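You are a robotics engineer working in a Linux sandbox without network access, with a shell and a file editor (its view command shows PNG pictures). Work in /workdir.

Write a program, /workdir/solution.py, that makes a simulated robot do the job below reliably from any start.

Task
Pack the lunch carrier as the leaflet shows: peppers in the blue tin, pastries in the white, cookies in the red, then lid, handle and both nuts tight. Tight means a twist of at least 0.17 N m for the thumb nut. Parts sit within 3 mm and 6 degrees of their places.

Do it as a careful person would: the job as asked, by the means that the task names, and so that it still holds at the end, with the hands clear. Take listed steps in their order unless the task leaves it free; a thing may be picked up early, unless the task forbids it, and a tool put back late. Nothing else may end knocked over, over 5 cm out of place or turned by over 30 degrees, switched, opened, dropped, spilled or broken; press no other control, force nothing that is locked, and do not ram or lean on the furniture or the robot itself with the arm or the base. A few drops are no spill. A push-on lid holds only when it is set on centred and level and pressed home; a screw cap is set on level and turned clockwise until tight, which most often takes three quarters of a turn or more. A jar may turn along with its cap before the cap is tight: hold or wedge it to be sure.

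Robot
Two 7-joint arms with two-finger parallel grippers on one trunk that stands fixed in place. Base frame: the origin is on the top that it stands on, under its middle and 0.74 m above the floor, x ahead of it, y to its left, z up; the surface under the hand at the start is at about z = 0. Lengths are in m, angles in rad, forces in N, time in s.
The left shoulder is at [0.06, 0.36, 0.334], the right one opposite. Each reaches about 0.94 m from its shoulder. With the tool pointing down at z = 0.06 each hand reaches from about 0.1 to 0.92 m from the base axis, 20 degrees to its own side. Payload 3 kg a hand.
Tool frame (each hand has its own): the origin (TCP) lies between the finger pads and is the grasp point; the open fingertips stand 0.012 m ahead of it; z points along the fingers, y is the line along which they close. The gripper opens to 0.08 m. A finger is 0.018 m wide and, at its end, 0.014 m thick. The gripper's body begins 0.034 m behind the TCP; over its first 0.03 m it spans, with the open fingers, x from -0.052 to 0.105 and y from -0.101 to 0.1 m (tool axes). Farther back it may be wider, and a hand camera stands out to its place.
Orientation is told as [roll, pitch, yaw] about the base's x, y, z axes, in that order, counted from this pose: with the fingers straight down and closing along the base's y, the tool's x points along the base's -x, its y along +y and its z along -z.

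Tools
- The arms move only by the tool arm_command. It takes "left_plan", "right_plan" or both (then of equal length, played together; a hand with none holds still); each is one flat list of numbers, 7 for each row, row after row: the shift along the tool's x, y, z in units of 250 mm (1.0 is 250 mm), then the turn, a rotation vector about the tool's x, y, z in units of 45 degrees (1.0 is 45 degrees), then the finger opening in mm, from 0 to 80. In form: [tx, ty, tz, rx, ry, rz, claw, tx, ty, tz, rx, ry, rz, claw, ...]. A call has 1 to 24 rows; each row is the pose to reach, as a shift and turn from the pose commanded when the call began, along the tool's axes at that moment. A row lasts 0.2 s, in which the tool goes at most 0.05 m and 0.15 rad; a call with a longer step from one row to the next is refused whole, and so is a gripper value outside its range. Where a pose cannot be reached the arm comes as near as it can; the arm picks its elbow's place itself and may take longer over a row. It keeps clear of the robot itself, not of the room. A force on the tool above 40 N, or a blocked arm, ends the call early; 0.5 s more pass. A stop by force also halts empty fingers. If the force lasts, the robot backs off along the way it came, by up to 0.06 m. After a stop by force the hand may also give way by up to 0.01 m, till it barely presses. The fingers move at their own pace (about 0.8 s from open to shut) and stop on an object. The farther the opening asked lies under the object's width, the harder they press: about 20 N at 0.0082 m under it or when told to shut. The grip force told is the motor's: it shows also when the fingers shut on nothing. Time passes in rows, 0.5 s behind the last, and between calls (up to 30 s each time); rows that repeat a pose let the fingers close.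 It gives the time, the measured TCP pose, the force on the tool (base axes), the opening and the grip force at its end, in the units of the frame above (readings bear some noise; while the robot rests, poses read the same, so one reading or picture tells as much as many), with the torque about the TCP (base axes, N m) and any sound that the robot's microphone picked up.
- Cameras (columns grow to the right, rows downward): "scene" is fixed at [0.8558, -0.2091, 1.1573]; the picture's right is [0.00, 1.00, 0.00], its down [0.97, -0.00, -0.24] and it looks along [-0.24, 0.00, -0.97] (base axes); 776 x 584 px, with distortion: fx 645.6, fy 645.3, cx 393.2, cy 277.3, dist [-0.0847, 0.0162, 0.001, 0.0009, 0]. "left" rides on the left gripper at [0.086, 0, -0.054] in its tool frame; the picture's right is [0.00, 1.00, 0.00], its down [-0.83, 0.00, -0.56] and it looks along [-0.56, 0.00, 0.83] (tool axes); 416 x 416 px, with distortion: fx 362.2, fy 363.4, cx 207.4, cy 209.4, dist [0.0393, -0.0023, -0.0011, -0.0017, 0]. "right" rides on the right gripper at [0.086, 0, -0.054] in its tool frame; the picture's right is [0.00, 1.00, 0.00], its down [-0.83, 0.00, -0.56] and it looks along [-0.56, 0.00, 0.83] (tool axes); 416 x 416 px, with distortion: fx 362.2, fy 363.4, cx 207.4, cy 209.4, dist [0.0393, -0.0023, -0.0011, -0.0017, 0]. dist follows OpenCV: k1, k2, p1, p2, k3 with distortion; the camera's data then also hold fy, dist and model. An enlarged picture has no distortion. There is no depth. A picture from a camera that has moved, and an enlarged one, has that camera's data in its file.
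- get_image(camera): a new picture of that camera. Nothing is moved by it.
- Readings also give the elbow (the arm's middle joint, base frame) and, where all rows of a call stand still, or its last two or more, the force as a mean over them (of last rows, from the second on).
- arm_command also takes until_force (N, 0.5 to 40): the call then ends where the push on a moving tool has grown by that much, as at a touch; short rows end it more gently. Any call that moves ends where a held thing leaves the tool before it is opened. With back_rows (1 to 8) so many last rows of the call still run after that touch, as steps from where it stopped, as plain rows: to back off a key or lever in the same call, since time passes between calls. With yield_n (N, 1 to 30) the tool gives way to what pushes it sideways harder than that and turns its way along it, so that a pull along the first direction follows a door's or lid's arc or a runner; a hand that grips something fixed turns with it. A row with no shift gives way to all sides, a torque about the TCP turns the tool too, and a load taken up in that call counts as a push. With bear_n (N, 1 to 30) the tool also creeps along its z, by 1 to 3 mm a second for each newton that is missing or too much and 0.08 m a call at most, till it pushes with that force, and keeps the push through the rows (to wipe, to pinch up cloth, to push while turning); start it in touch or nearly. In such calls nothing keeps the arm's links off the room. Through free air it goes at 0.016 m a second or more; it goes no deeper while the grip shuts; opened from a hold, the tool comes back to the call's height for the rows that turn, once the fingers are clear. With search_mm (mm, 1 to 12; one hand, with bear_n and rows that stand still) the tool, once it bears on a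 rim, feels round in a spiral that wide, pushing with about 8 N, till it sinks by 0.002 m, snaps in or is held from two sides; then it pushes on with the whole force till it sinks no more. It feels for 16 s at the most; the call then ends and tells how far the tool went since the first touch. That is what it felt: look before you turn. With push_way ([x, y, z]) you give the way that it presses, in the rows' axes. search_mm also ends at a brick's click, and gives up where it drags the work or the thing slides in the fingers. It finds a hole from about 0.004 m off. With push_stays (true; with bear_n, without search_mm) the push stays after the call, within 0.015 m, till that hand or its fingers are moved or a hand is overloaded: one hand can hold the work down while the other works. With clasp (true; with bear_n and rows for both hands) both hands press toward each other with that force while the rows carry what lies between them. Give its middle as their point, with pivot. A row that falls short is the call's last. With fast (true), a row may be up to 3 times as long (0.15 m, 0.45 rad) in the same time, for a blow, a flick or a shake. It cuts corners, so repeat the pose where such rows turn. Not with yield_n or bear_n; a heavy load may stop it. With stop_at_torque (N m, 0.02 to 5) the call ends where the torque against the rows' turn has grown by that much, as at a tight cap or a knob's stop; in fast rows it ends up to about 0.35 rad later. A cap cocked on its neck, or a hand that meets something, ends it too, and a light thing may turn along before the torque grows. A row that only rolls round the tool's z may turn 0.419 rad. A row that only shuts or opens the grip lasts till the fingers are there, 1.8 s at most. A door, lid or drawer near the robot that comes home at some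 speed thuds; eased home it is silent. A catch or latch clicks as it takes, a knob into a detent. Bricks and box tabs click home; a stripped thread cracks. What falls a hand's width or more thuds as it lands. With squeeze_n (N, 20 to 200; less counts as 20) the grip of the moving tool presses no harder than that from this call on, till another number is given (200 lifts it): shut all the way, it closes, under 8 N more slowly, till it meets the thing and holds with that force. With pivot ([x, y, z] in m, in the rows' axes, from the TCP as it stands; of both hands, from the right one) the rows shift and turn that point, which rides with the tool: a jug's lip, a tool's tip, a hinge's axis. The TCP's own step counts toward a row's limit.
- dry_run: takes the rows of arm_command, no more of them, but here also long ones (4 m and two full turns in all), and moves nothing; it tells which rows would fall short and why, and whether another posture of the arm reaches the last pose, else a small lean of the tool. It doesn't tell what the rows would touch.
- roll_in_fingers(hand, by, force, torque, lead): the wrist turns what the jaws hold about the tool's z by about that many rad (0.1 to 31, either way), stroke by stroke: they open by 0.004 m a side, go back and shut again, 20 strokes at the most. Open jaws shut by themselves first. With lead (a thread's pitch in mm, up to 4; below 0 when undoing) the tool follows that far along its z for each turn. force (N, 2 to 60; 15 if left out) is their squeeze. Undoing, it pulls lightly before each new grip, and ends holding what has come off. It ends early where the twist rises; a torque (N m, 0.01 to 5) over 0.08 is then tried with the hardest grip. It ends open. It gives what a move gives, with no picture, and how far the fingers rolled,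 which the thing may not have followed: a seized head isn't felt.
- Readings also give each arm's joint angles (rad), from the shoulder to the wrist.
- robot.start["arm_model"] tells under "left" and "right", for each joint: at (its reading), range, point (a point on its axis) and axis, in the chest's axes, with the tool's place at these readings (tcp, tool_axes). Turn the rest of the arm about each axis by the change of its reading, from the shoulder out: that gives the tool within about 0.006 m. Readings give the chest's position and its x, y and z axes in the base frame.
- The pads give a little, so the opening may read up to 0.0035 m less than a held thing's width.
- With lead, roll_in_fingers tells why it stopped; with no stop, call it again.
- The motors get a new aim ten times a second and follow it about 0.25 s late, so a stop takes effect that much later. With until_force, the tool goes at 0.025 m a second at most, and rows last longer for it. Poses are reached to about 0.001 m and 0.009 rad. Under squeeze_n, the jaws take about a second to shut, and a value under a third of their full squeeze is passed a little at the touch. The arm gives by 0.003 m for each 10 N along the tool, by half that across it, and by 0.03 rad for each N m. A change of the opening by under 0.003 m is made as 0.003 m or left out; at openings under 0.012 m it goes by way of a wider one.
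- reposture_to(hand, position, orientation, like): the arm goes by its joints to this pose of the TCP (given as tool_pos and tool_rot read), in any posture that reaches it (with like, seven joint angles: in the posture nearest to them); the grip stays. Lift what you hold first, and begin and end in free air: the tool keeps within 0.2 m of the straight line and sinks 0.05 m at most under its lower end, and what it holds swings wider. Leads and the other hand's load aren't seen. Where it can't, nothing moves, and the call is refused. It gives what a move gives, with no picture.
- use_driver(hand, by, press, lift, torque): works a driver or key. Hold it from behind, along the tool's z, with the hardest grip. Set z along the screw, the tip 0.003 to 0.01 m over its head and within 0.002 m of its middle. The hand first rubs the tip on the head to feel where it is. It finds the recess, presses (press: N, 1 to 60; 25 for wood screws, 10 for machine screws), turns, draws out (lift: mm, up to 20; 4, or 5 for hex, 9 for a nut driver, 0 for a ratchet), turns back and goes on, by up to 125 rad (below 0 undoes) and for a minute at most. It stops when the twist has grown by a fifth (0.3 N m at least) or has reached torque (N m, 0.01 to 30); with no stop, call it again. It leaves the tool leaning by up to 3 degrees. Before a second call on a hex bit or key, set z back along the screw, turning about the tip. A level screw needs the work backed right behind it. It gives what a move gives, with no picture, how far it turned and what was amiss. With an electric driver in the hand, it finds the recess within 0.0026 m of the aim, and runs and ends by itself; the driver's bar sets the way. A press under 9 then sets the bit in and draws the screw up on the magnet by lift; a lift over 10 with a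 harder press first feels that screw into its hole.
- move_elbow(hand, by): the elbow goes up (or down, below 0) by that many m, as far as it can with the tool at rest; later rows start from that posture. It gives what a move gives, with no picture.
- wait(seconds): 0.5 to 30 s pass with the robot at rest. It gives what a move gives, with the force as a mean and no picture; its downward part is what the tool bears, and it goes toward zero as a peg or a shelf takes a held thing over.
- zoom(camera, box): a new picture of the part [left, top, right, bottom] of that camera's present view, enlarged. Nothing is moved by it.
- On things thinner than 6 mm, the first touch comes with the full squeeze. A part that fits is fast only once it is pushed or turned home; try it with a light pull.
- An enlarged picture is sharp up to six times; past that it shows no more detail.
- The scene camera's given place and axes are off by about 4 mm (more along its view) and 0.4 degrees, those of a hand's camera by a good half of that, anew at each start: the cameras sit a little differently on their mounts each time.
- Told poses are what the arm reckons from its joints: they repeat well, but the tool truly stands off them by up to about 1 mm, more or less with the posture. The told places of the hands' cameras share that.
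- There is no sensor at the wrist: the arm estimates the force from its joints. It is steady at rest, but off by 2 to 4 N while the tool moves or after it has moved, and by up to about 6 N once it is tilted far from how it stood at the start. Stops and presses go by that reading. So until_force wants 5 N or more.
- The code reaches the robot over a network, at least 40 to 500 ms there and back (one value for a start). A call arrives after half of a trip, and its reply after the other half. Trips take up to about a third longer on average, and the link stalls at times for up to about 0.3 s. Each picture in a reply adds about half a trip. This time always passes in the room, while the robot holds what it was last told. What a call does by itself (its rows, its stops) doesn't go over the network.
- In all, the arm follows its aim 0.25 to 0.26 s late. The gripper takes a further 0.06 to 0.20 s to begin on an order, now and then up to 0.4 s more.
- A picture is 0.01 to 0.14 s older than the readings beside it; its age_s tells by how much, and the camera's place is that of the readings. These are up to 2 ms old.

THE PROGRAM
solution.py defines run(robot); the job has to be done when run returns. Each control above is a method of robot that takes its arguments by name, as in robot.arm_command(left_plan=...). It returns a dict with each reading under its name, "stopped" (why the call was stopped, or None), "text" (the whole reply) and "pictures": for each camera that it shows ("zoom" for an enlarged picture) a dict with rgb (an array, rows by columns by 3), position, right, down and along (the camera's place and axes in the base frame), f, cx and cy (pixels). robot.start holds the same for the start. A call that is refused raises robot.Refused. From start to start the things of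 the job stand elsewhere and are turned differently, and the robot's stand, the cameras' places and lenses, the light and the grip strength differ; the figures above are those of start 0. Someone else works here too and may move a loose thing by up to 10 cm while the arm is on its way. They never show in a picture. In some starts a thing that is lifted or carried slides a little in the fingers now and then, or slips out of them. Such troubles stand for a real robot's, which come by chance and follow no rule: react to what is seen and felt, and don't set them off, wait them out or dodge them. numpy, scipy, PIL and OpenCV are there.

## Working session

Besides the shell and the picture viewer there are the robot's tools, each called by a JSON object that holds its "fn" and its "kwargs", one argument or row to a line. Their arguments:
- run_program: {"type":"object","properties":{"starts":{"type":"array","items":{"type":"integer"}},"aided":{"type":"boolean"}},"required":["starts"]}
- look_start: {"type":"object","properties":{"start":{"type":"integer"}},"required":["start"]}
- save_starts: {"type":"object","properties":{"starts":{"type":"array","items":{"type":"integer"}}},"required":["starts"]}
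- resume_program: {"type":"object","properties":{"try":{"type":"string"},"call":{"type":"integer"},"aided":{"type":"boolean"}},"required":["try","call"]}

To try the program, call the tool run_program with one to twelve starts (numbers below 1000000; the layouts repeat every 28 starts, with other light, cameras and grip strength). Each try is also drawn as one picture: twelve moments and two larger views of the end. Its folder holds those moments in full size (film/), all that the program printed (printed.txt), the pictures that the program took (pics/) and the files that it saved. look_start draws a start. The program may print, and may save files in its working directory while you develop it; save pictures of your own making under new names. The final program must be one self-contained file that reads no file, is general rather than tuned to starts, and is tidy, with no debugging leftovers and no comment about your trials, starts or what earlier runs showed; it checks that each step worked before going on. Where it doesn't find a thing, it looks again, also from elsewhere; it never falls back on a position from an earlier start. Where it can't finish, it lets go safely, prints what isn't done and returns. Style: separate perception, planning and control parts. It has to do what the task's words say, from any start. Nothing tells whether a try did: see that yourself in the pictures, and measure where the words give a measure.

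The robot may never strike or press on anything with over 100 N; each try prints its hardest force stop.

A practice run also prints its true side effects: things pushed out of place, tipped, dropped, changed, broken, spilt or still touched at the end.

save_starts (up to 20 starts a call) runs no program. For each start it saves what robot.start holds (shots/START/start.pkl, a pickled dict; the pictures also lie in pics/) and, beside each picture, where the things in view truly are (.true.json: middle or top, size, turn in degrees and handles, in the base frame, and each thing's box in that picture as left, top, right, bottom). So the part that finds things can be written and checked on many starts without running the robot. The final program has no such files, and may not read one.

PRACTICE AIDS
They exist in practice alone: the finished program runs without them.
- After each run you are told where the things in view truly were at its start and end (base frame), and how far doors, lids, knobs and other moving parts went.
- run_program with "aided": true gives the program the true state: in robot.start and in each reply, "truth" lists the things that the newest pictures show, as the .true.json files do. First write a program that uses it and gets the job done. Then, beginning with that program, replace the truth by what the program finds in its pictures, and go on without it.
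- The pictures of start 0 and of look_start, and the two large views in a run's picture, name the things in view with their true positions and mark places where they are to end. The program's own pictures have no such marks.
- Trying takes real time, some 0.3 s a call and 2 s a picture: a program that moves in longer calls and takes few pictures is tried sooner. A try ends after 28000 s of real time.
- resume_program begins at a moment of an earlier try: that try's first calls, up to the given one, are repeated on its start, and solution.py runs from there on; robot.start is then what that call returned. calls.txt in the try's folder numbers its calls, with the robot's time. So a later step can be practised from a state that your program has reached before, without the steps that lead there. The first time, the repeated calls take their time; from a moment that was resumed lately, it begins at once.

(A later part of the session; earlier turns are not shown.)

```bash
cd /workdir; sed -n 140,200p runs/028_start18/log.txt | cut -c1-260; sed -n 8,40p runs/028_start18/log.txt | cut -c1-120
```

```text
[  97  186.6] confirm pepper 
[  97  186.6]  fit019 check | pepper p=[ 411.8  -158.93    9.86] yaw=-47.9 tilt=1.1 q=0.82 d=[-0.57  0.85 -0.44] r=[-0.99 -0.42 -0.  ] | blue tin p=[ 433.47 -182.48    4.3 ] yaw=-3.1 tilt=0.0 q=0.79 d=[-0.29  0.75  0.  ] r=[ 0.   -0.   -0.24] slips [[0.1, -0.3
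[  97  186.6] confirm -> rel [-22.91  22.34   6.  ] want (-22.7, 22.7, 6.0) error 0.4 mm 0.0 deg cpu 1.4
[  97  186.6] done packing a pepper
[  97  186.6] ===== 5 packing a pepper
[  97  186.6] fill pepper
[  97  186.6] fetch pepper
[  97  186.6] inspect pepper
[  98  191.0]     arm {'left_plan': 9} l [388.6  76.6 363.4] h-79.9 F[ 1.1 -0.1  1.4] Tz0.0 w42.2/0.0  
[  99  193.5]     arm {'right_plan': 9} r [736.  -63.8 180.8] h119.9 F[2.4 0.1 1.5] Tz-0.13 w20.5/0.0  
[ 101  196.7]     arm {'right_plan': 12} r [654.2 -49.9 181.6] h39.8 F[ 2.7 -0.8 -1. ] Tz-0.19 w20.5/0.0  
[ 102  198.1]     elbow right [ 0.67  0.54 -0.21  1.73  0.14  0.88 -0.3 ]  
[ 103  198.1] inspect -> pepper p=[680.67  -6.88  17.43] yaw=0.5 tilt=85.8 q=0.45 cpu 1.0
[ 103  198.1] choose pepper  
[ 103  198.1] choose -> none cpu 1.3
[ 103  198.1] rearrange pepper
[ 103  198.1] choose pepper  
[ 105  198.1] choose -> right pick [707.47  -6.65  22.39] h-180 lean 18 release [642.96 -38.92  35.1 ] h-60 lean 68 gripcost 0.75 cpu 2.9
[ 105  198.1] pick pepper 
[ 106  207.5]     arm {'right_plan': 19} r [708.   -7.   66.6] h-179.4 F[ 0.8 -2.3 -0.4] Tz-0.23 w51.7/0.2  
[ 107  207.5]  fit020 pick | pepper p=[680.8   -6.83  17.68] yaw=-0.6 tilt=85.0 q=0.76 d=[ 0.1  -0.35  0.55] r=[ 0.   -0.84 -1.12] slips [[-0.0, 0.0, -0.2]] 
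[ 108  210.3]     arm {'right_plan': 3, 'until_force': 6.0} r [708.3  -8.3  22.9] h179.1 F[ 1.  -1.6  0.5] Tz-0.21 w51.7/0.1  
[ 109  211.9]     arm {'right_plan': 1, 'squeeze_n': 20} r [708.4  -8.5  22.9] h179.1 F[ 0.5 -1.8  0.3] Tz-0.22 w37.2/10.7  
[ 110  212.9]     arm {'right_plan': 2} r [708.   -7.7  47.3] h179.0 F[ 0.8 -1.7 -2.3] Tz-0.19 w37.2/10.3  
[ 111  212.9]  fit021 holds | pepper p=[678.99  -7.04  40.67] yaw=-2.2 tilt=82.8 q=0.83 d=[-1.48 -0.13 -0.61] r=[-0.13 -2.23 -1.28] slips [[0.4, 0.6, 0.1]] paint 1.00 cpu 0.1
[ 111  212.9] pick -> True cpu 0.5
[ 111  212.9] set_down right 
[ 112  218.3]     arm {'right_plan': 24} r [670.  -26.   56.3] h45.0 F[ 0.4 -2.6 -1.3] Tz-0.38 w37.2/10.6  right hand out of reach, approached as far as the arm can: row 22 (row 22: the arm is stretched; short by 0.0 m and 0.087 rad)
[ 113  218.3]    dry ['right_plan'] right hand would fall short: row 1, 2, 3 (row 1: the arm is stretched; short by 0.001 m and 0.105 rad; no clear posture reaches the last pose from here; it does
[ 113  218.3] STALL right want [666.28 -27.74  57.23] h27 gap 4.210356724925981 18.800187566382142 [ 0.59  1.4  -0.2   0.46  0.08  1.78 -0.28] [ 0.62 -0.53  0.01  2.62  0.45  0.77 -1.05] right hand would fall short: row 1, 2, 3 (row 1: the arm is stretched; sh
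[ 114  219.3]     arm {'right_plan': 17} r [669.9 -26.1  56.1] h44.5 F[ 0.7 -2.3  0. ] Tz-0.36 w37.2/10.2  right hand out of reach, approached as far as the arm can: row 1 (row 1: the arm is stretched; short by 0.001 m and 0.105 rad)
[ 115  219.3]    dry ['right_plan'] right hand would fall short: row 1, 2, 3, 4, 5, 6, 7, 8, 9, 10, 11, 12, 13, 14 (row 1: the arm is stretched; short by 0.001 m and 0.122 rad; another posture of 
[ 115  219.3] STALL right want [642.64 -39.03  62.62] h-59 gap 30.869942689088383 107.85898971823644 [ 0.59  1.4  -0.2   0.47  0.08  1.78 -0.27] [ 0.62 -0.53  0.01  2.62  0.45  0.78 -1.05] right hand would fall short: row 1, 2, 3, 4, 5, 6, 7, 8, 9, 10, 11, 12,
[ 116  220.5]     arm {'right_plan': 17} r [668.  -27.3  56.1] h43.4 F[ 1.4 -1.5 -0.3] Tz-0.28 w37.2/9.6  right hand out of reach, approached as far as the arm can: row 1 (row 1: the arm is stretched; short by 0.0 m and 0.105 rad)
[ 117  220.5]    dry ['right_plan'] right hand would fall short: row 1, 2, 3, 4, 5, 6, 7, 8, 9, 10, 11, 12, 13, 14 (row 1: the arm is stretched; short by 0.001 m and 0.122 rad; another posture of 
[ 117  220.5] STALL right want [642.64 -39.03  62.62] h-59 gap 28.69453674789532 106.85800631612828 [ 0.59  1.38 -0.18  0.51  0.06  1.77 -0.25] [ 0.62 -0.53  0.01  2.62  0.45  0.78 -1.05] right hand would fall short: row 1, 2, 3, 4, 5, 6, 7, 8, 9, 10, 11, 12, 
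[ 118  221.5]     arm {'right_plan': 17} r [667.  -27.9  56.5] h42.5 F[ 0.2 -1.6  0.7] Tz-0.39 w37.2/10.3  right hand out of reach, approached as far as the arm can: row 1 (row 1: the arm is stretched; short by 0.0 m and 0.105 rad)
[ 119  221.5]    dry ['right_plan'] right hand would fall short: row 1, 2, 3, 4, 5, 6, 7, 8, 9, 10, 11, 12, 13, 14 (row 1: the arm is stretched; short by 0.001 m and 0.105 rad; another posture of 
[ 119  221.5] STALL right want [642.64 -39.03  62.62] h-59 gap 27.47505508363827 105.9291388112718 [ 0.59  1.36 -0.18  0.54  0.07  1.76 -0.24] [ 0.62 -0.53  0.01  2.62  0.45  0.78 -1.05] right hand would fall short: row 1, 2, 3, 4, 5, 6, 7, 8, 9, 10, 11, 12, 1
[ 120  222.5]     arm {'right_plan': 16} r [665.7 -27.9  55.9] h42.4 F[ 2.3 -1.  -0.8] Tz-0.33 w37.2/10.0  right hand out of reach, approached as far as the arm can: row 1 (row 1: the arm is stretched; short by 0.001 m and 0.105 rad)
[ 121  222.5]    dry ['right_plan'] right hand would fall short: row 1, 2, 3, 4, 5, 6, 7, 8, 9, 10, 11, 12, 13, 14 (row 1: the arm is stretched; short by 0.0 m and 0.105 rad; another posture of th
[ 121  222.5] STALL right want [642.64 -39.03  62.62] h-59 gap 26.475109203897247 105.31290690950776 [ 0.58  1.38 -0.17  0.5   0.07  1.79 -0.24] [ 0.62 -0.53  0.01  2.62  0.45  0.78 -1.05] right hand would fall short: row 1, 2, 3, 4, 5, 6, 7, 8, 9, 10, 11, 12,
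[ 122  223.5]     arm {'right_plan': 16} r [664.7 -28.9  56.2] h41.1 F[ 1.4 -1.  -1. ] Tz-0.25 w38.0/13.3  right hand out of reach, approached as far as the arm can: row 1 (row 1: the arm is stretched; short by 0.0 m and 0.087 rad)
[ 123  223.5]    dry ['right_plan'] right hand would fall short: row 1, 2, 3, 4, 5, 6, 7, 8, 9, 10, 11, 12, 13, 14 (row 1: the arm is stretched; short by 0.001 m and 0.122 rad; another posture of 
[ 123  223.5] STALL right want [642.64 -39.03  62.62] h-59 gap 25.11186646676916 104.10895281552067 [ 0.57  1.41 -0.17  0.45  0.08  1.82 -0.22] [ 0.62 -0.53  0.01  2.62  0.45  0.78 -1.05] right hand would fall short: row 1, 2, 3, 4, 5, 6, 7, 8, 9, 10, 11, 12, 
[ 123  223.5] MISHAP in set_down a hand did not get to its goal
[ 123  223.5] take_stock
[ 124  223.5]  fit022 holds | pepper p=[673.99 -21.19  29.07] yaw=-140.6 tilt=30.2 q=0.78 d=[-0.67 -0.81 -0.25] r=[-3.51  3.36 -0.47] slips [[-0.3, 0.7, 0.1]] paint 1.00 cpu 0.1
[ 125  225.4]     arm {'right_plan': 4} r [662.8 -29.6 192.1] h41.2 F[ 0.3 -2.4 -2.4] Tz-0.3 w37.2/10.2  right hand out of reach, approached as far as the arm can: row 4 (row 4: the arm is stretched; short by 0.02 m and 0.0 rad)
[ 126  225.4]    dry ['right_plan'] right hand would fall short: row 1 (row 1: the arm is stretched; short by 0.011 m and 0.0 rad; no clear posture reaches the last pose from here; it does with th
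[ 126  225.4] STALL right want [664.7  -28.9  211.66] h41 gap 19.659630937661653 0.16205692340354347 [ 0.56  1.19 -0.11  0.5   0.01  1.98 -0.22] [ 0.62 -0.53  0.01  2.62  0.45  0.78 -1.05] right hand would fall short: row 1 (row 1: the arm is stretched; short 
[ 126  225.4] set_down right 
[ 127  231.0]     arm {'right_plan': 24} r [706.6  -8.7  55.7] h174.3 F[ 1.8 -3.  -1.1] Tz-0.28 w37.2/10.2  right hand out of reach, approached as far as the arm can: row 23 (row 23: the arm is stretched; short by 0.006 m and 0.105 rad)
[ 128  231.0]    dry ['right_plan'] right hand would fall short: row 1 (row 1: the arm is stretched; short by 0.008 m and 0.122 rad; no clear posture reaches the last pose from here; it does with 
[ 128  231.0] STALL right want [709.93  -6.91  48.43] h-179 gap 8.19722789334279 7.27822104590943 [ 0.35  1.43  0.36  0.43 -0.16  1.62 -2.56] [ 0.62 -0.53  0.01  2.62  0.45  0.77 -1.05] right hand would fall short: row 1 (row 1: the arm is stretched; short by 
[ 129  232.1]     elbow right [ 0.34  1.4   0.36  0.48 -0.15  1.59 -2.56]  
[ 130  233.0]     elbow right [ 0.34  1.39  0.34  0.52 -0.14  1.58 -2.56]  
[ 131  233.9]     elbow right [ 0.34  1.39  0.34  0.52 -0.14  1.58 -2.56]  
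[ 132  234.8]     arm {'right_plan': 1} r [706.5  -9.5  55.7] h174.7 F[ 1.8 -0.6  0.1] Tz-0.25 w37.2/10.0  right hand out of reach, approached as far as the arm can: row 1 (row 1: the arm is stretched; short by 0.008 m and 0.122 rad)
[ 133  234.8]    dry ['right_plan'] right hand would fall short: row 1 (row 1: the arm is stretched; short by 0.008 m and 0.105 rad; no clear posture reaches the last pose from here; it does with 
[ 133  234.8] STALL right want [709.93  -6.91  48.43] h-179 gap 8.448523715870639 6.906496639039938 [ 0.34  1.38  0.34  0.54 -0.14  1.57 -2.56] [ 0.62 -0.53  0.01  2.62  0.45  0.77 -1.05] right hand would fall short: row 1 (row 1: the arm is stretched; short b
[  12   22.9]     arm {'left_plan': 8} l [ 368.7 -167.4  243.9] h-15.5 F[1.2 0.3 1.5] Tz0.12 w80.2/0.1  
[  14   26.1]     arm {'left_plan': 12} l [ 437.9 -119.4  243.8] h-95.7 F[-0.1 -1.   0.4] Tz0.02 w80.2/0.1  
[  16   29.3]     arm {'left_plan': 12} l [ 497.3 -179.5  244.6] h-175.8 F[-1.7 -0.5  0. ] Tz-0.02 w80.2/0.0  
[  17   30.4]     elbow left [ 0.56  0.56  0.41  1.55 -0.25  1.08 -2.03]  
[  18   30.4]  fit001 calibrate | frame p=[ 433.49 -183.08    0.  ] yaw=-3.4 tilt=0.0 q=0.65 d=[1.76 1.2  0.  ] r=[-0.  
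[  19   37.0]     arm {'left_plan': 24} l [479.6 500.8 359.1] h0.0 F[-0.1 -2.2  0. ] Tz0.1 w80.2/0.1  
[  20   40.1]     arm {'right_plan': 12} r [ 370.9 -166.9  243.5] h-14.7 F[ 1.4 -0.6  0.1] Tz-0.12 w80.2/0.0  
[  22   43.3]     arm {'right_plan': 12} r [ 406.6 -242.8  243.7] h65.3 F[ 0.5 -1.3  0.3] Tz-0.26 w80.2/0.0  
[  24   46.6]     arm {'right_plan': 12} r [ 487.5 -220.5  244.6] h145.3 F[ 1.1 -1.6  0.5] Tz-0.12 w80.2/0.0  
[  25   46.6]  fit002 calibrate | frame p=[ 432.61 -183.14    0.  ] yaw=-3.2 tilt=0.0 q=0.64 d=[-0.88 -0.07 -0.  ] r=[-0
[  25   46.6] survey -> 
food mat p=[520.16 100.47   0.01] yaw=-0.1 tilt=0.0 q=0.83
tin mat p=[ 509.33 -470.99   -0.01] yaw=4.2 tilt=0.0 q=0.63
leaflet p=[311.98  90.59   0.  ] yaw=5.9 tilt=0.0 q=0.75
pastry p=[553.42 -43.98   8.  ] yaw=0.0 tilt=0.0 q=0.91
pastry p=[554.82  74.54   8.  ] yaw=0.0 tilt=0.0 q=0.90
lid p=[ 394.74 -630.29    8.  ] yaw=0.0 tilt=0.0 q=0.90
nut p=[527.94 217.35   8.  ] yaw=-0.0 tilt=0.0 q=0.85
nut p=[412.86 170.4    8.  ] yaw=-0.0 tilt=0.0 q=0.84
cookie p=[530.18 276.45   4.41] yaw=2.2 tilt=19.2 q=0.79
cookie p=[606.11 288.45  -0.  ] yaw=-0.0 tilt=0.0 q=0.77
red tin p=[ 428.37 -382.16    8.  ] yaw=94.3 tilt=0.0 q=0.76
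pepper p=[664.56 218.54   8.  ] yaw=-0.0 tilt=0.0 q=0.73
handle p=[407.59  59.92   8.  ] yaw=89.9 tilt=0.0 q=0.72
cookie p=[456.02  37.81   8.  ] yaw=-0.0 tilt=0.0 q=0.70
blue tin p=[ 598.06 -327.54    8.  ] yaw=5.9 tilt=0.0 q=0.67
pepper p=[489.08 138.87   8.  ] yaw=-0.0 tilt=0.0 q=0.67
cookie p=[477.49 -19.93   8.  ] yaw=-0.0 tilt=0.0 q=0.66
pepper p=[613.81 137.65   8.  ] yaw=-0.0 tilt=0.0 q=0.65
white tin p=[ 634.41 -517.6     8.  ] yaw=50.1 tilt=0.0 q=0.63
pepper p=[682.66  -7.88  15.52] yaw=-0.3 tilt=80.4 q=0.45
frame p=[ 432.61 -183.14    0.  ] yaw=-3.2 tilt=0.0 q=0.64 cpu 32.8
[  25   46.6] ===== 1 packing a blue tin
```

```bash
cd /workdir; sed -n '/^class Posture/,/^# ====/p' src/a_geometry.py; grep -n "UPPER_ARM\|FOREARM\|JOINT" src/a_geometry.py | head
```

```text
class Posture:
    """An arm with its tool at a pose and its elbow up. The left arm (sign 1) is the mirror image of the right one."""

    def __init__(self, shoulder, sign, tool):
        axis, back = tool.R[:, 2], tool(-Z * WRIST_BACK)
        upper, lower = np.hypot([UPPER_ARM, FOREARM], ELBOW_OFFSET)
        offset, forearm = np.zeros(3), unit(back - shoulder)
        for share in (1, 1, 0.7, 0.7, 0.7, 0.7):
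            offset = unit(offset + share * (unit(forearm - forearm @ axis * axis) - offset))
            span = back - WRIST_OFFSET * offset - shoulder
            length, ahead = np.linalg.norm(span), unit(span * (1, 1, 0))
            slope = np.arcsin(span[2] / length)
            rise = slope + corner(length, upper, lower) + np.arctan(ELBOW_OFFSET / UPPER_ARM)
            fall = slope - corner(length, lower, upper) - np.arctan(ELBOW_OFFSET / FOREARM)
            forearm = np.cos(fall) * ahead + np.sin(fall) * Z
        self.tool, self.shoulder, self.wrist, self.forearm = tool, shoulder, shoulder + span, forearm
        self.upper_arm = np.cos(rise) * ahead + np.sin(rise) * Z
        self.elbow = shoulder + UPPER_ARM * self.upper_arm + ELBOW_OFFSET * (np.sin(rise) * ahead - np.cos(rise) * Z)
        self.elbow_axis, self.wrist_axis = np.array([-ahead[1], ahead[0], 0]), np.cross(offset, axis)
        self.lag = WRIST_OFFSET * (offset - unit(ahead - ahead @ axis * axis)) * (forearm @ axis > np.cos(0.4))
        twist = sign * angle_about(forearm, self.wrist_axis, self.elbow_axis)
        roll = sign * angle_about(axis, -tool.R[:, 0], offset)
        self.joints = np.array([-sign * bearing(ahead), np.pi / 2 - rise, 0, rise - fall, twist,
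                                np.arctan2(forearm @ offset, forearm @ axis), WRIST_MIDDLE + wrap(roll - WRIST_MIDDLE)])

    @property
    def skin(self):
        """Points on the underside of the links.

        The more the hand leans, the lower they may hang. A nearly straight wrist may also stay on the shoulder's side.
        """
        middles = [self.shoulder + np.outer(np.linspace(0.3, 1, 5) * UPPER_ARM, self.upper_arm),
                   self.elbow + np.outer((-55 * MM, 0, 55 * MM), self.elbow_axis),
                   self.wrist - np.outer(np.linspace(0.1, 1, 7) * FOREARM, self.forearm),
                   self.wrist + np.outer((-32 * MM, 32 * MM), self.wrist_axis),
                   self.wrist + self.lag + np.outer((-32 * MM, 32 * MM), self.elbow_axis)]
        return (np.vstack(middles)[:, None] + LINK_BALL).reshape(-1, 3) - Z * 30 * MM * np.hypot(*self.tool.R[:2, 2])

    @property
    def strain(self):
        """A charge, comparable to seconds, for joints near their ends and for reaching in front of the other shoulder."""
        slack = np.minimum(self.joints - JOINT_RANGES[:, 0], JOINT_RANGES[:, 1] - self.joints)
        across = max(0.0, -np.sign(self.shoulder[1]) * self.tool.p[1] - 0.27)
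        return np.inf if slack.min() < 0 else 30 * np.maximum(0, JOINT_EASE - slack).sum() + 250 * across
371:UPPER_ARM, FOREARM, ELBOW_OFFSET = 316 * MM, 384 * MM, 82.5 * MM  # the elbow stands off the axes of both links
373:JOINT_RANGES = np.array([  # the parts that are used: the elbow and the wrist are never stretched out straight
375:JOINT_EASE = np.array([0.3, 0.3, 0.3, 0.22, 0.3, 0.3, 0.3])  # how far from its ends a joint is at ease
376:WRIST_MIDDLE = JOINT_RANGES[6].mean()
390:        upper, lower = np.hypot([UPPER_ARM, FOREARM], ELBOW_OFFSET)
397:            rise = slope + corner(length, upper, lower) + np.arctan(ELBOW_OFFSET / UPPER_ARM)
398:            fall = slope - corner(length, lower, upper) - np.arctan(ELBOW_OFFSET / FOREARM)
402:        self.elbow = shoulder + UPPER_ARM * self.upper_arm + ELBOW_OFFSET * (np.sin(rise) * ahead - np.cos(rise) * Z)
416:        middles = [self.shoulder + np.outer(np.linspace(0.3, 1, 5) * UPPER_ARM, self.upper_arm),
418:                   self.wrist - np.outer(np.linspace(0.1, 1, 7) * FOREARM, self.forearm),
```

```bash
cd /workdir; grep -nE "leant|STALL|MISHAP|FAILED|twist ->|=====" runs/028_start2/log.txt | cut -c1-220 | head -40; sed -n 371,377p src/a_geometry.py
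```

```text
43:[  35   76.8] ===== 1 packing a blue tin
81:[  63  148.0] ===== 2 packing a pepper
107:[  81  181.5] ===== 3 packing a pepper
133:[  99  210.8] ===== 4 packing a pepper
181:[ 133  266.5] ===== 5 packing a pepper
184:[ 133  266.5] MISHAP in fetch no pepper is to be seen
219:[ 156  330.2] MISHAP in confirm the pepper does not sit in its place
222:[ 156  330.2] MISHAP in fetch no pepper is to be seen
256:[ 178  405.7] MISHAP in confirm the pepper does not sit in its place
259:[ 178  405.7] MISHAP in fetch no pepper is to be seen
368:[ 247  556.1] ===== 6 packing a white tin
398:[ 269  589.8] ===== 7 packing a pastry
422:[ 287  616.3] MISHAP in confirm the pastry does not sit in its place
457:[ 310  667.3] MISHAP in confirm the pastry does not sit in its place
465:[ 310  667.3] MISHAP in rearrange there is no room for the hand at the pastry
498:[ 324  715.7] MISHAP in confirm the pastry does not sit in its place
506:[ 324  715.7] MISHAP in rearrange there is no room for the hand at the pastry
539:[ 338  763.4] MISHAP in confirm the pastry does not sit in its place
547:[ 338  763.4] MISHAP in rearrange there is no room for the hand at the pastry
581:[ 353  820.3] MISHAP in confirm the pastry does not sit in its place
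589:[ 353  820.3] MISHAP in rearrange there is no room for the hand at the pastry
590:[ 353  820.3] FAILED packing a pastry
UPPER_ARM, FOREARM, ELBOW_OFFSET = 316 * MM, 384 * MM, 82.5 * MM  # the elbow stands off the axes of both links
WRIST_BACK, WRIST_OFFSET = 207 * MM, 88 * MM  # the forearm's end: behind the TCP, and off the tool's axis
JOINT_RANGES = np.array([  # the parts that are used: the elbow and the wrist are never stretched out straight
    (-2.83, 1.35), (-1.69, 1.69), (-2.83, 2.83), (0.68, 3.0), (-1.9, 1.9), (0.08, 3.09), (-3.6, 2.03)])
JOINT_EASE = np.array([0.3, 0.3, 0.3, 0.22, 0.3, 0.3, 0.3])  # how far from its ends a joint is at ease
WRIST_MIDDLE = JOINT_RANGES[6].mean()
LINK_BALL = np.vstack([circle(55 * np.sin(a), -55 * np.cos(a), count=24) for a in np.linspace(0.1, np.pi / 2, 6)])
```

View /workdir/runs/028_start2/film.png

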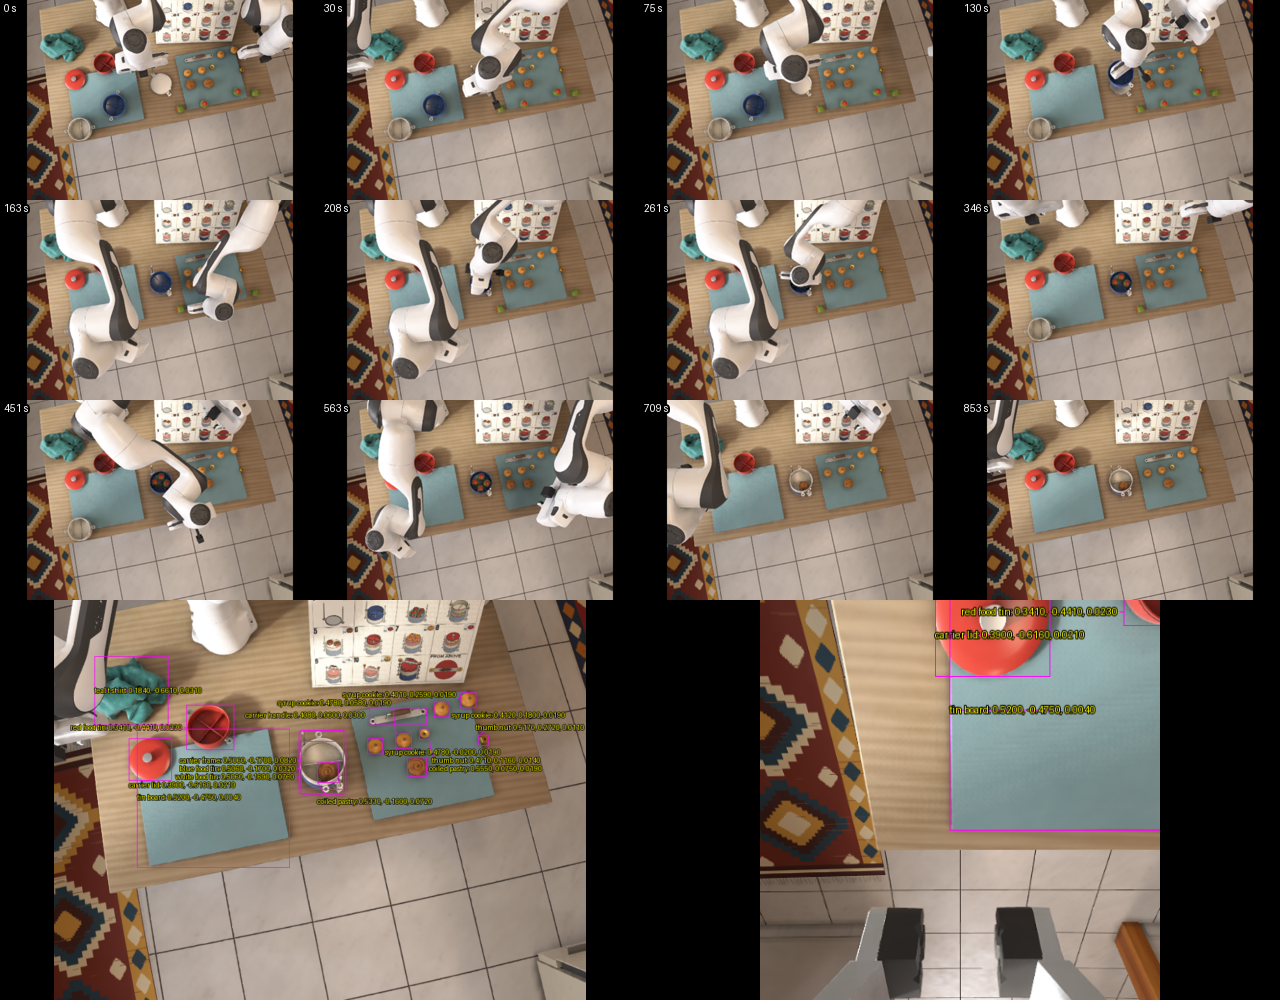

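```bash
cd /workdir; sed -n '1,42p' runs/028_start2/log.txt | cut -c1-160 | tail -26; sed -n '368,425p' runs/028_start2/log.txt | cut -c1-330; ls runs/028_start2/ | grep jpg | tr '\n' ' '
```

```text
[  25   46.0]  fit002 calibrate | frame p=[ 506.93 -169.02   -0.  ] yaw=26.9 tilt=0.0 q=0.67 d=[ 1.2  -0.22 -0.  ] r=[ 0.   -0.    0.34] slips [[-0.1, 0.2, 0.2]
[  26   69.7]     arm {'left_plan': 13, 'right_plan': 13} l [564.9   1.3 356.6] h-0.2 F[-0.1 -1.1  0. ] Tz-0.16 w79.9/0.0 r [ 514.3 -599.7  402.4] h0.0 F[-1.1 -
[  29   73.5]     arm {'left_plan': 10, 'right_plan': 10} l [548.1 397.2 354.9] h-0.2 F[-0.9 -0.3  0.3] Tz-0.12 w79.9/0.1 r [ 497.4 -201.2  355.8] h0.0 F[ 0.4 -
[  30   75.0]     arm {'left_plan': 1} l [546.2 401.4 355.7] h0.0 F[-1.1  0.   0.2] Tz-0.06 w79.9/0.0  
[  33   76.8]     arm {'left_plan': 4, 'right_plan': 4} l [460.9 350.  407. ] h0.1 F[-2.2 -0.3 -0.3] Tz-0.19 w79.9/0.1 r [ 380.5 -301.1  407.5] h0.0 F[ 0.3 -0.8
[  35   76.8] survey -> 
food mat p=[519.87 104.21  -0.01] yaw=0.0 tilt=0.0 q=0.79
tin mat p=[ 524.3  -475.06   -0.  ] yaw=0.2 tilt=0.0 q=0.67
leaflet p=[312.21  61.05   0.  ] yaw=-9.3 tilt=0.0 q=0.86
pastry p=[541.51 -18.96   8.  ] yaw=0.0 tilt=0.0 q=0.93
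pastry p=[554.73  75.46   8.  ] yaw=0.0 tilt=0.0 q=0.92
lid p=[ 390.14 -615.1     8.  ] yaw=0.0 tilt=0.0 q=0.90
cookie p=[411.88 181.11   8.  ] yaw=-0.0 tilt=0.0 q=0.89
cookie p=[477.52 -18.69   8.  ] yaw=0.0 tilt=0.0 q=0.89
cookie p=[400.98 260.01   8.  ] yaw=0.0 tilt=0.0 q=0.88
cookie p=[477.7   58.99   8.  ] yaw=-0.0 tilt=0.0 q=0.87
nut p=[470.78 117.06   8.  ] yaw=-0.0 tilt=0.0 q=0.84
nut p=[517.51 270.57   6.34] yaw=4.7 tilt=21.9 q=0.78
pepper p=[653.59 286.8   17.56] yaw=90.6 tilt=85.6 q=0.76
handle p=[407.5   61.29   8.  ] yaw=89.9 tilt=0.0 q=0.74
red tin p=[ 342.49 -440.47    5.24] yaw=42.4 tilt=6.9 q=0.71
pepper p=[656.45  25.44   8.  ] yaw=0.0 tilt=0.0 q=0.70
blue tin p=[ 576.24 -421.33    7.99] yaw=156.3 tilt=0.0 q=0.70
pepper p=[630.67 210.22   8.  ] yaw=0.0 tilt=0.0 q=0.67
white tin p=[ 658.26 -617.46    8.  ] yaw=87.7 tilt=0.0 q=0.65
frame p=[ 505.31 -168.52   -0.  ] yaw=26.7 tilt=0.0 q=0.67 cpu 63.9
[ 247  556.1] ===== 6 packing a white tin
[ 247  556.1] stack white tin
[ 247  556.1] fetch white tin
[ 247  556.1] choose white tin  
[ 248  560.1]     arm {'left_plan': 7} l [674.1  33.3 364.3] h-129.9 F[-1.3 -0.5  0.9] Tz-0.11 w41.4/0.1  
[ 250  560.1] choose -> right pick [ 705.42 -587.63   47.  ] h123 lean 0 release [ 479.29 -119.52   93.2 ] h-152 lean 0 gripcost 0.0 cpu 0.5
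[ 250  560.1] pick white tin 
[ 251  562.7]     arm {'right_plan': 9} r [ 705.4 -587.1  116.2] h123.8 F[ 1.4 -0.7  0.1] Tz0.04 w19.8/0.0  
[ 252  563.7]     elbow right [-0.07  0.7  -0.31  1.66  0.26  0.83 -2.65]  
[ 253  563.7]  fit033 pick | white tin p=[ 659.17 -618.71    8.  ] yaw=123.0 tilt=0.0 q=0.54 d=[ 0.35 -0.39  0.  ] r=[-0.   -0.   -0.38] slips [[-0.0, 0.0, -1.1]] 
[ 254  567.5]     arm {'right_plan': 4, 'until_force': 6.0} r [ 705.6 -587.9   46.3] h123.1 F[ 1.6 -1.1  0. ] Tz-0.02 w19.8/0.1  
[ 255  568.7]     arm {'right_plan': 1, 'squeeze_n': 200} r [ 705.6 -587.9   46.8] h123.0 F[ 0.8 -0.1  1. ] Tz-0.05 w2.2/23.9  
[ 256  569.7]     arm {'right_plan': 2} r [ 705.9 -588.    71.1] h123.1 F[ 1.9 -0.3 -1.6] Tz-0.03 w2.2/24.4  
[ 257  569.7]  fit034 holds | white tin p=[ 661.01 -618.83   31.71] yaw=123.1 tilt=1.7 q=0.93 d=[ 0.78 -0.58 -0.11] r=[ 0.61 -0.96  0.06] slips [[-1.2, -0.6, 0.0]] paint 1.00 cpu 0.2
[ 257  569.7] pick -> True cpu 0.6
[ 258  573.6]     arm {'right_plan': 14} r [ 478.1 -120.7  217.3] h-151.9 F[-1.   0.  -2.2] Tz-0.03 w2.2/23.6  
[ 260  576.2]     arm {'left_plan': 9} l [415.8  79.3 364.5] h-69.9 F[-0.5 -1.7  0.4] Tz-0.15 w41.4/0.0  
[ 261  576.2] gauge right  frame
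[ 261  576.2]  fit035 gauge | white tin p=[ 504.8  -168.89  178.16] yaw=-154.0 tilt=0.4 q=0.42 d=[-0.38  0.19 -0.85] r=[-0.38  0.18 -2.03] | frame p=[ 505.41 -169.78   -0.  ] yaw=27.4 tilt=0.0 q=0.70 d=[-0.16 -1.04 -0.  ] r=[ 0.    0.   -0.67] slips [[0.5, 0.0, 0.2], [0.3, -1.0, 0.2]] paint 1.00 cpu 1.7
[ 261  576.2] gauge -> load in tool [ 0.88 54.21 40.23] nominal [ 0.  55.8 39. ] rot [ 1.4  -0.52  1.99] cpu 1.7
[ 262  580.8]     arm {'right_plan': 4, 'until_force': 6.0} r [ 477.7 -122.4  166.1] h-150.5 F[-0.2 -0.7 -1.3] Tz-0.08 w2.2/24.3  
[ 263  580.8]  fit036 holds | white tin p=[ 506.34 -169.65  127.53] yaw=-152.3 tilt=0.5 q=0.83 d=[0.65 0.33 0.34] r=[-0.5   0.78  0.2 ] slips [[-0.2, 0.1, -0.1]] paint 1.00 cpu 0.2
[ 264  585.0]     arm {'right_plan': 4, 'until_force': 12.0} r [ 477.3 -122.2   93.3] h-150.5 F[-0.1 -2.   0.6] Tz0.07 w2.2/23.5 l changed by as much as was asked; the commanded pose now lies on the row's line, as far along as the tool got 
[ 265  586.0]     arm {'right_plan': 1} r [ 477.3 -122.2   93.2] h-150.5 F[-0.1 -1.4  0.1] Tz0.07 w21.2/0.0  
[ 266  587.2]     arm {'right_plan': 3} r [ 477.7 -122.6  216.1] h-150.6 F[ 0.9 -0.1 -1.3] Tz0.22 w21.2/0.0  
[ 268  589.8]     arm {'left_plan': 9} l [674.1  31.  363.8] h-130.3 F[-1.4 -0.2  0.7] Tz-0.04 w41.4/0.0  
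[ 269  589.8] confirm white tin 
[ 269  589.8]  fit037 check | white tin p=[ 505.78 -168.31   54.05] yaw=28.4 tilt=0.2 q=0.55 d=[ 0.39  1.34 -0.15] r=[0.21 0.02 0.95] | frame p=[ 505.75 -168.74   -0.  ] yaw=27.6 tilt=0.0 q=0.53 d=[ 0.34  1.04 -0.  ] r=[-0.   -0.    0.15] slips [[0.2, -0.3, 0.4], [-0.3, -0.0, -0.2]] paint 1.00 cpu 1.7
[ 269  589.8] confirm -> rel [ 0.   0.  54.2] want (0, 0, 54.2) error 0.0 mm 0.0 deg cpu 1.7
[ 269  589.8] done packing a white tin
[ 269  589.8] ===== 7 packing a pastry
[ 269  589.8] fill pastry
[ 269  589.8] fetch pastry
[ 269  589.8] choose pastry  
[ 270  595.2]     arm {'right_plan': 11} r [ 707.9 -337.8  363.3] h139.9 F[ 0.7 -0.4 -1. ] Tz0.09 w21.2/0.0  
[ 272  595.2] choose -> left pick [536.91 -23.84  29.  ] h-135 lean 6 release [ 524.09 -159.16   81.2 ] h-152 lean 6 gripcost 0 cpu 0.7
[ 272  595.2] pick pastry 
[ 273  597.6]     arm {'left_plan': 8} l [536.5 -23.4  74. ] h-135.0 F[ 0.1 -0.4  0.9] Tz0.03 w63.4/0.1  
[ 274  597.6]  fit038 pick | pastry p=[542.72 -18.27   8.  ] yaw=-135.0 tilt=0.0 q=0.90 d=[0.86 0.63 0.  ] r=[-0. -0. -0.] slips [[-0.0, -0.0, -0.6]] 
[ 275  600.4]     arm {'left_plan': 3, 'until_force': 6.0} l [538.  -23.2  28.9] h-135.0 F[-0.9 -0.4  0.3] Tz0.06 w63.4/0.2  
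[ 276  601.9]     arm {'left_plan': 1, 'squeeze_n': 20} l [538.  -23.1  28.6] h-135.0 F[-0.9 -0.5  0.2] Tz0.05 w46.8/2.3 stopped in row 1 (left hand): the held thing left the tool; the commanded pose is now the measured one 
[ 277  602.8]     arm {'left_plan': 2} l [537.8 -22.8  54.1] h-135.0 F[-0.5 -0.8  0.2] Tz-0.2 w46.8/1.3  
[ 278  602.8]  fit039 holds | pastry p=[541.13 -19.4   30.43] yaw=-135.0 tilt=3.0 q=0.68 d=[-1.77 -1.83 -3.09] r=[ 2.42 -1.74 -0.02] slips [[0.3, 0.5, 0.7]] paint 1.00 cpu 0.1
[ 278  602.8] pick -> True cpu 0.5
[ 279  604.9]     arm {'left_plan': 6} l [ 527.2 -157.6  203. ] h-152.5 F[-0.2 -0.2  0.7] Tz-0.1 w46.8/1.4  
[ 281  604.9] gauge left  white tin
[ 281  604.9]  fit040 gauge | pastry p=[ 531.19 -156.13  181.44] yaw=-152.5 tilt=3.3 q=0.56 d=[1.2  0.46 2.31] r=[-2.55  2.05  0.1 ] | white tin p=[ 506.54 -169.21   54.2 ] yaw=27.6 tilt=0.0 q=0.61 d=[ 0.79 -0.46 -0.  ] r=[ 0.   -0.   -0.02] slips [[0.6, -0.5, 0.2], [-1.4, 1.0, 0.2]] paint 1.00 cpu 1.0
[ 281  604.9] gauge -> load in tool [ 3.05  0.41 21.76] nominal [ 4.77  0.   21.62] rot [-0.95 -0.18 -0.13] cpu 1.1
[ 282  611.4]     arm {'left_plan': 6, 'until_force': 6.0} l [ 526.3 -158.6   89. ] h-152.5 F[-0.4 -1.  -0.2] Tz0.14 w46.8/1.6  
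[ 283  612.4]     arm {'left_plan': 1} l [ 526.4 -158.8   89.5] h-152.5 F[ 0.  -1.1  0.7] Tz0.13 w52.6/0.3  
[ 284  613.6]     arm {'left_plan': 3} l [ 526.1 -158.9  217. ] h-152.5 F[-0.6 -0.7  0.3] Tz-0.15 w52.6/0.0  
[ 286  616.3]     arm {'left_plan': 10} l [ 527.6 -141.3  208.3] h-77.3 F[ 0.  -0.8  0.9] Tz-0.07 w52.6/0.1  
[ 287  616.3] confirm pastry 
[ 287  616.3]  fit041 check | pastry p=[ 531.93 -159.51   60.89] yaw=-152.4 tilt=6.2 q=0.70 d=[ 1.98 -3.    0.62] r=[-0.65  6.18  0.01] | white tin p=[ 506.04 -168.54   54.2 ] yaw=27.5 tilt=0.0 q=0.57 d=[-0.5   0.67  0.  ] r=[ 0.   -0.   -0.02] slips [[-0.1, 0.2, -0.0], [0.1, -0.1, -0.3]] paint 1.00 cpu 0.9
[ 287  616.3] MISHAP in confirm the pastry does not sit in its place
[ 287  616.3] take_stock
[ 288  618.2]     arm {'left_plan': 1} l [ 527.9 -141.2  217.3] h-77.5 F[ 0.1 -0.3  1. ] Tz-0.11 w52.6/0.1  
[ 288  618.2] survey
fit001_calibrate.jpg fit002_calibrate.jpg fit003_pick.jpg fit004_pick.jpg fit005_holds.jpg fit006_gauge.jpg fit007_holds.jpg fit008_check.jpg fit009_pick.jpg fit010_holds.jpg fit011_gauge.jpg fit012_check.jpg fit013_pick.jpg fit014_holds.jpg fit015_gauge.jpg fit016_check.jpg fit017_pick.jpg fit018_holds.jpg fit019_pick.jpg fit020_holds.jpg fit021_gauge.jpg fit022_check.jpg fit023_check.jpg fit024_check.jpg fit025_pick.jpg fit026_holds.jpg fit027_pick.jpg fit028_holds.jpg fit029_pick.jpg fit030_holds.jpg fit031_gauge.jpg fit032_check.jpg fit033_pick.jpg fit034_holds.jpg fit035_gauge.jpg fit036_holds.jpg fit037_check.jpg fit038_pick.jpg fit039_holds.jpg fit040_gauge.jpg fit041_check.jpg fit042_check.jpg fit043_check.jpg fit044_check.jpg fit045_check.jpg 
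```

```bash
cd /workdir; grep -n "white tin p=" runs/028_start2/log.txt | cut -c1-150; grep -nE "^(pepper|white)" runs/028_start2/log.txt; cat dev/mont.py; python3 dev/mont.py /tmp/a.jpg 2 runs/028_start2/fit033_pick.jpg runs/028_start2/fit034_holds.jpg 2>&1 | tail -3
```

```text
41:white tin p=[ 658.26 -617.46    8.  ] yaw=87.7 tilt=0.0 q=0.65
209:white tin p=[ 658.42 -617.6     8.  ] yaw=87.6 tilt=0.0 q=0.64
246:white tin p=[ 658.37 -618.01    8.  ] yaw=87.6 tilt=0.0 q=0.66
282:white tin p=[ 658.83 -618.32    8.  ] yaw=123.4 tilt=0.0 q=0.59
377:[ 253  563.7]  fit033 pick | white tin p=[ 659.17 -618.71    8.  ] yaw=123.0 tilt=0.0 q=0.54 d=[ 0.35 -0.39  0.  ] r=[-0.   -0.   -0.38] slips [[-
381:[ 257  569.7]  fit034 holds | white tin p=[ 661.01 -618.83   31.71] yaw=123.1 tilt=1.7 q=0.93 d=[ 0.78 -0.58 -0.11] r=[ 0.61 -0.96  0.06] slips [[
386:[ 261  576.2]  fit035 gauge | white tin p=[ 504.8  -168.89  178.16] yaw=-154.0 tilt=0.4 q=0.42 d=[-0.38  0.19 -0.85] r=[-0.38  0.18 -2.03] | frame
389:[ 263  580.8]  fit036 holds | white tin p=[ 506.34 -169.65  127.53] yaw=-152.3 tilt=0.5 q=0.83 d=[0.65 0.33 0.34] r=[-0.5   0.78  0.2 ] slips [[-0
395:[ 269  589.8]  fit037 check | white tin p=[ 505.78 -168.31   54.05] yaw=28.4 tilt=0.2 q=0.55 d=[ 0.39  1.34 -0.15] r=[0.21 0.02 0.95] | frame p=[ 
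414:[ 281  604.9]  fit040 gauge | pastry p=[ 531.19 -156.13  181.44] yaw=-152.5 tilt=3.3 q=0.56 d=[1.2  0.46 2.31] r=[-2.55  2.05  0.1 ] | white tin p
421:[ 287  616.3]  fit041 check | pastry p=[ 531.93 -159.51   60.89] yaw=-152.4 tilt=6.2 q=0.70 d=[ 1.98 -3.    0.62] r=[-0.65  6.18  0.01] | white ti
452:white tin p=[ 505.95 -168.55   54.2 ] yaw=27.8 tilt=0.0 q=0.55 cpu 25.9
456:[ 310  667.3]  fit042 check | pastry p=[ 532.89 -159.82   60.26] yaw=-152.2 tilt=5.2 q=0.77 d=[ 3.39 -4.24  0.01] r=[0.23 5.22 0.01] | white tin p
492:white tin p=[ 505.93 -168.61   54.2 ] yaw=28.0 tilt=0.0 q=0.55 cpu 12.1
497:[ 324  715.7]  fit043 check | pastry p=[ 533.4  -159.66   60.02] yaw=-152.0 tilt=4.5 q=0.78 d=[ 3.8  -4.32 -0.21] r=[1.59 4.25 0.01] | white tin p
533:white tin p=[ 506.03 -168.58   54.2 ] yaw=28.0 tilt=0.0 q=0.55 cpu 9.8
538:[ 338  763.4]  fit044 check | pastry p=[ 533.37 -159.79   59.98] yaw=-152.0 tilt=4.5 q=0.77 d=[ 3.64 -4.51 -0.25] r=[1.72 4.19 0.01] | white tin p
575:white tin p=[ 506.11 -168.53   54.2 ] yaw=28.0 tilt=0.0 q=0.55 cpu 13.4
580:[ 353  820.3]  fit045 check | pastry p=[ 533.28 -160.04   60.  ] yaw=-152.0 tilt=4.1 q=0.78 d=[ 3.47 -4.53 -0.23] r=[0.18 4.13 0.  ] | white tin p
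35:pepper p=[653.59 286.8   17.56] yaw=90.6 tilt=85.6 q=0.76
38:pepper p=[656.45  25.44   8.  ] yaw=0.0 tilt=0.0 q=0.70
40:pepper p=[630.67 210.22   8.  ] yaw=0.0 tilt=0.0 q=0.67
41:white tin p=[ 658.26 -617.46    8.  ] yaw=87.7 tilt=0.0 q=0.65
209:white tin p=[ 658.42 -617.6     8.  ] yaw=87.6 tilt=0.0 q=0.64
212:pepper p=[ 515.   -138.22   10.3 ] yaw=-107.0 tilt=0.0 q=0.81
213:pepper p=[ 497.09 -198.67   10.3 ] yaw=73.0 tilt=0.0 q=0.74
214:pepper p=[ 475.31 -160.14   10.3 ] yaw=-16.7 tilt=0.0 q=0.77 cpu 38.8
246:white tin p=[ 658.37 -618.01    8.  ] yaw=87.6 tilt=0.0 q=0.66
249:pepper p=[ 514.95 -138.55   10.3 ] yaw=-107.0 tilt=0.0 q=0.81
250:pepper p=[ 496.98 -198.97   10.3 ] yaw=72.9 tilt=0.0 q=0.74
251:pepper p=[ 475.24 -160.43   10.3 ] yaw=-16.8 tilt=0.0 q=0.77 cpu 43.7
278:pepper p=[654.89 -76.96  18.11] yaw=-86.4 tilt=86.8 q=0.75
282:white tin p=[ 658.83 -618.32    8.  ] yaw=123.4 tilt=0.0 q=0.59
285:pepper p=[ 515.07 -138.     10.3 ] yaw=-107.0 tilt=0.0 q=0.81
286:pepper p=[ 497.14 -198.43   10.3 ] yaw=73.0 tilt=0.0 q=0.74
287:pepper p=[ 475.37 -159.91   10.3 ] yaw=-16.7 tilt=0.0 q=0.77 cpu 12.4
448:pepper p=[ 515.07 -138.01   10.3 ] yaw=-107.1 tilt=0.0 q=0.81
449:pepper p=[ 497.   -198.41   10.3 ] yaw=72.8 tilt=0.0 q=0.74
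450:pepper p=[ 475.32 -159.83   10.3 ] yaw=-16.9 tilt=0.0 q=0.77
451:pepper p=[ 535.34 -178.1    10.3 ] yaw=162.7 tilt=0.0 q=0.76
452:white tin p=[ 505.95 -168.55   54.2 ] yaw=27.8 tilt=0.0 q=0.55 cpu 25.9
488:pepper p=[ 514.96 -138.06   10.3 ] yaw=-107.0 tilt=0.0 q=0.81
489:pepper p=[ 497.05 -198.5    10.3 ] yaw=73.0 tilt=0.0 q=0.74
490:pepper p=[ 475.27 -159.98   10.3 ] yaw=-16.7 tilt=0.0 q=0.77
491:pepper p=[ 535.34 -178.09   10.3 ] yaw=162.9 tilt=0.0 q=0.76
492:white tin p=[ 505.93 -168.61   54.2 ] yaw=28.0 tilt=0.0 q=0.55 cpu 12.1
529:pepper p=[ 515.06 -138.03   10.3 ] yaw=-107.0 tilt=0.0 q=0.81
530:pepper p=[ 497.15 -198.46   10.3 ] yaw=73.0 tilt=0.0 q=0.74
531:pepper p=[ 475.37 -159.94   10.3 ] yaw=-16.7 tilt=0.0 q=0.77
532:pepper p=[ 535.44 -178.06   10.3 ] yaw=162.9 tilt=0.0 q=0.76
533:white tin p=[ 506.03 -168.58   54.2 ] yaw=28.0 tilt=0.0 q=0.55 cpu 9.8
571:pepper p=[ 515.14 -137.98   10.3 ] yaw=-107.0 tilt=0.0 q=0.81
572:pepper p=[ 497.23 -198.42   10.3 ] yaw=73.0 tilt=0.0 q=0.74
573:pepper p=[ 475.45 -159.9    10.3 ] yaw=-16.7 tilt=0.0 q=0.77
574:pepper p=[ 535.52 -178.     10.3 ] yaw=162.9 tilt=0.0 q=0.76
575:white tin p=[ 506.11 -168.53   54.2 ] yaw=28.0 tilt=0.0 q=0.55 cpu 13.4
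import sys,cv2,numpy as np
def mont(files,cols,out,scale=1.0):
    ims=[cv2.imread(f) if isinstance(f,str) else f for f in files]
    ims=[cv2.resize(i,None,fx=scale,fy=scale,interpolation=cv2.INTER_AREA if scale<1 else cv2.INTER_CUBIC) for i in ims]
    h=max(i.shape[0] for i in ims); w=max(i.shape[1] for i in ims)
    rows=(len(ims)+cols-1)//cols
    M=np.zeros((rows*h,cols*w,3),np.uint8)
    for k,i in enumerate(ims):
        M[k//cols*h:k//cols*h+i.shape[0],k%cols*w:k%cols*w+i.shape[1]]=i
    cv2.imwrite(out,M)
if __name__=='__main__':
    mont(sys.argv[4:],int(sys.argv[2]),sys.argv[1],float(sys.argv[3]))
    mont(sys.argv[4:],int(sys.argv[2]),sys.argv[1],float(sys.argv[3]))
                                                   ~~~~~^^^^^^^^^^^^^
ValueError: could not convert string to float: 'runs/028_start2/fit033_pick.jpg'
```

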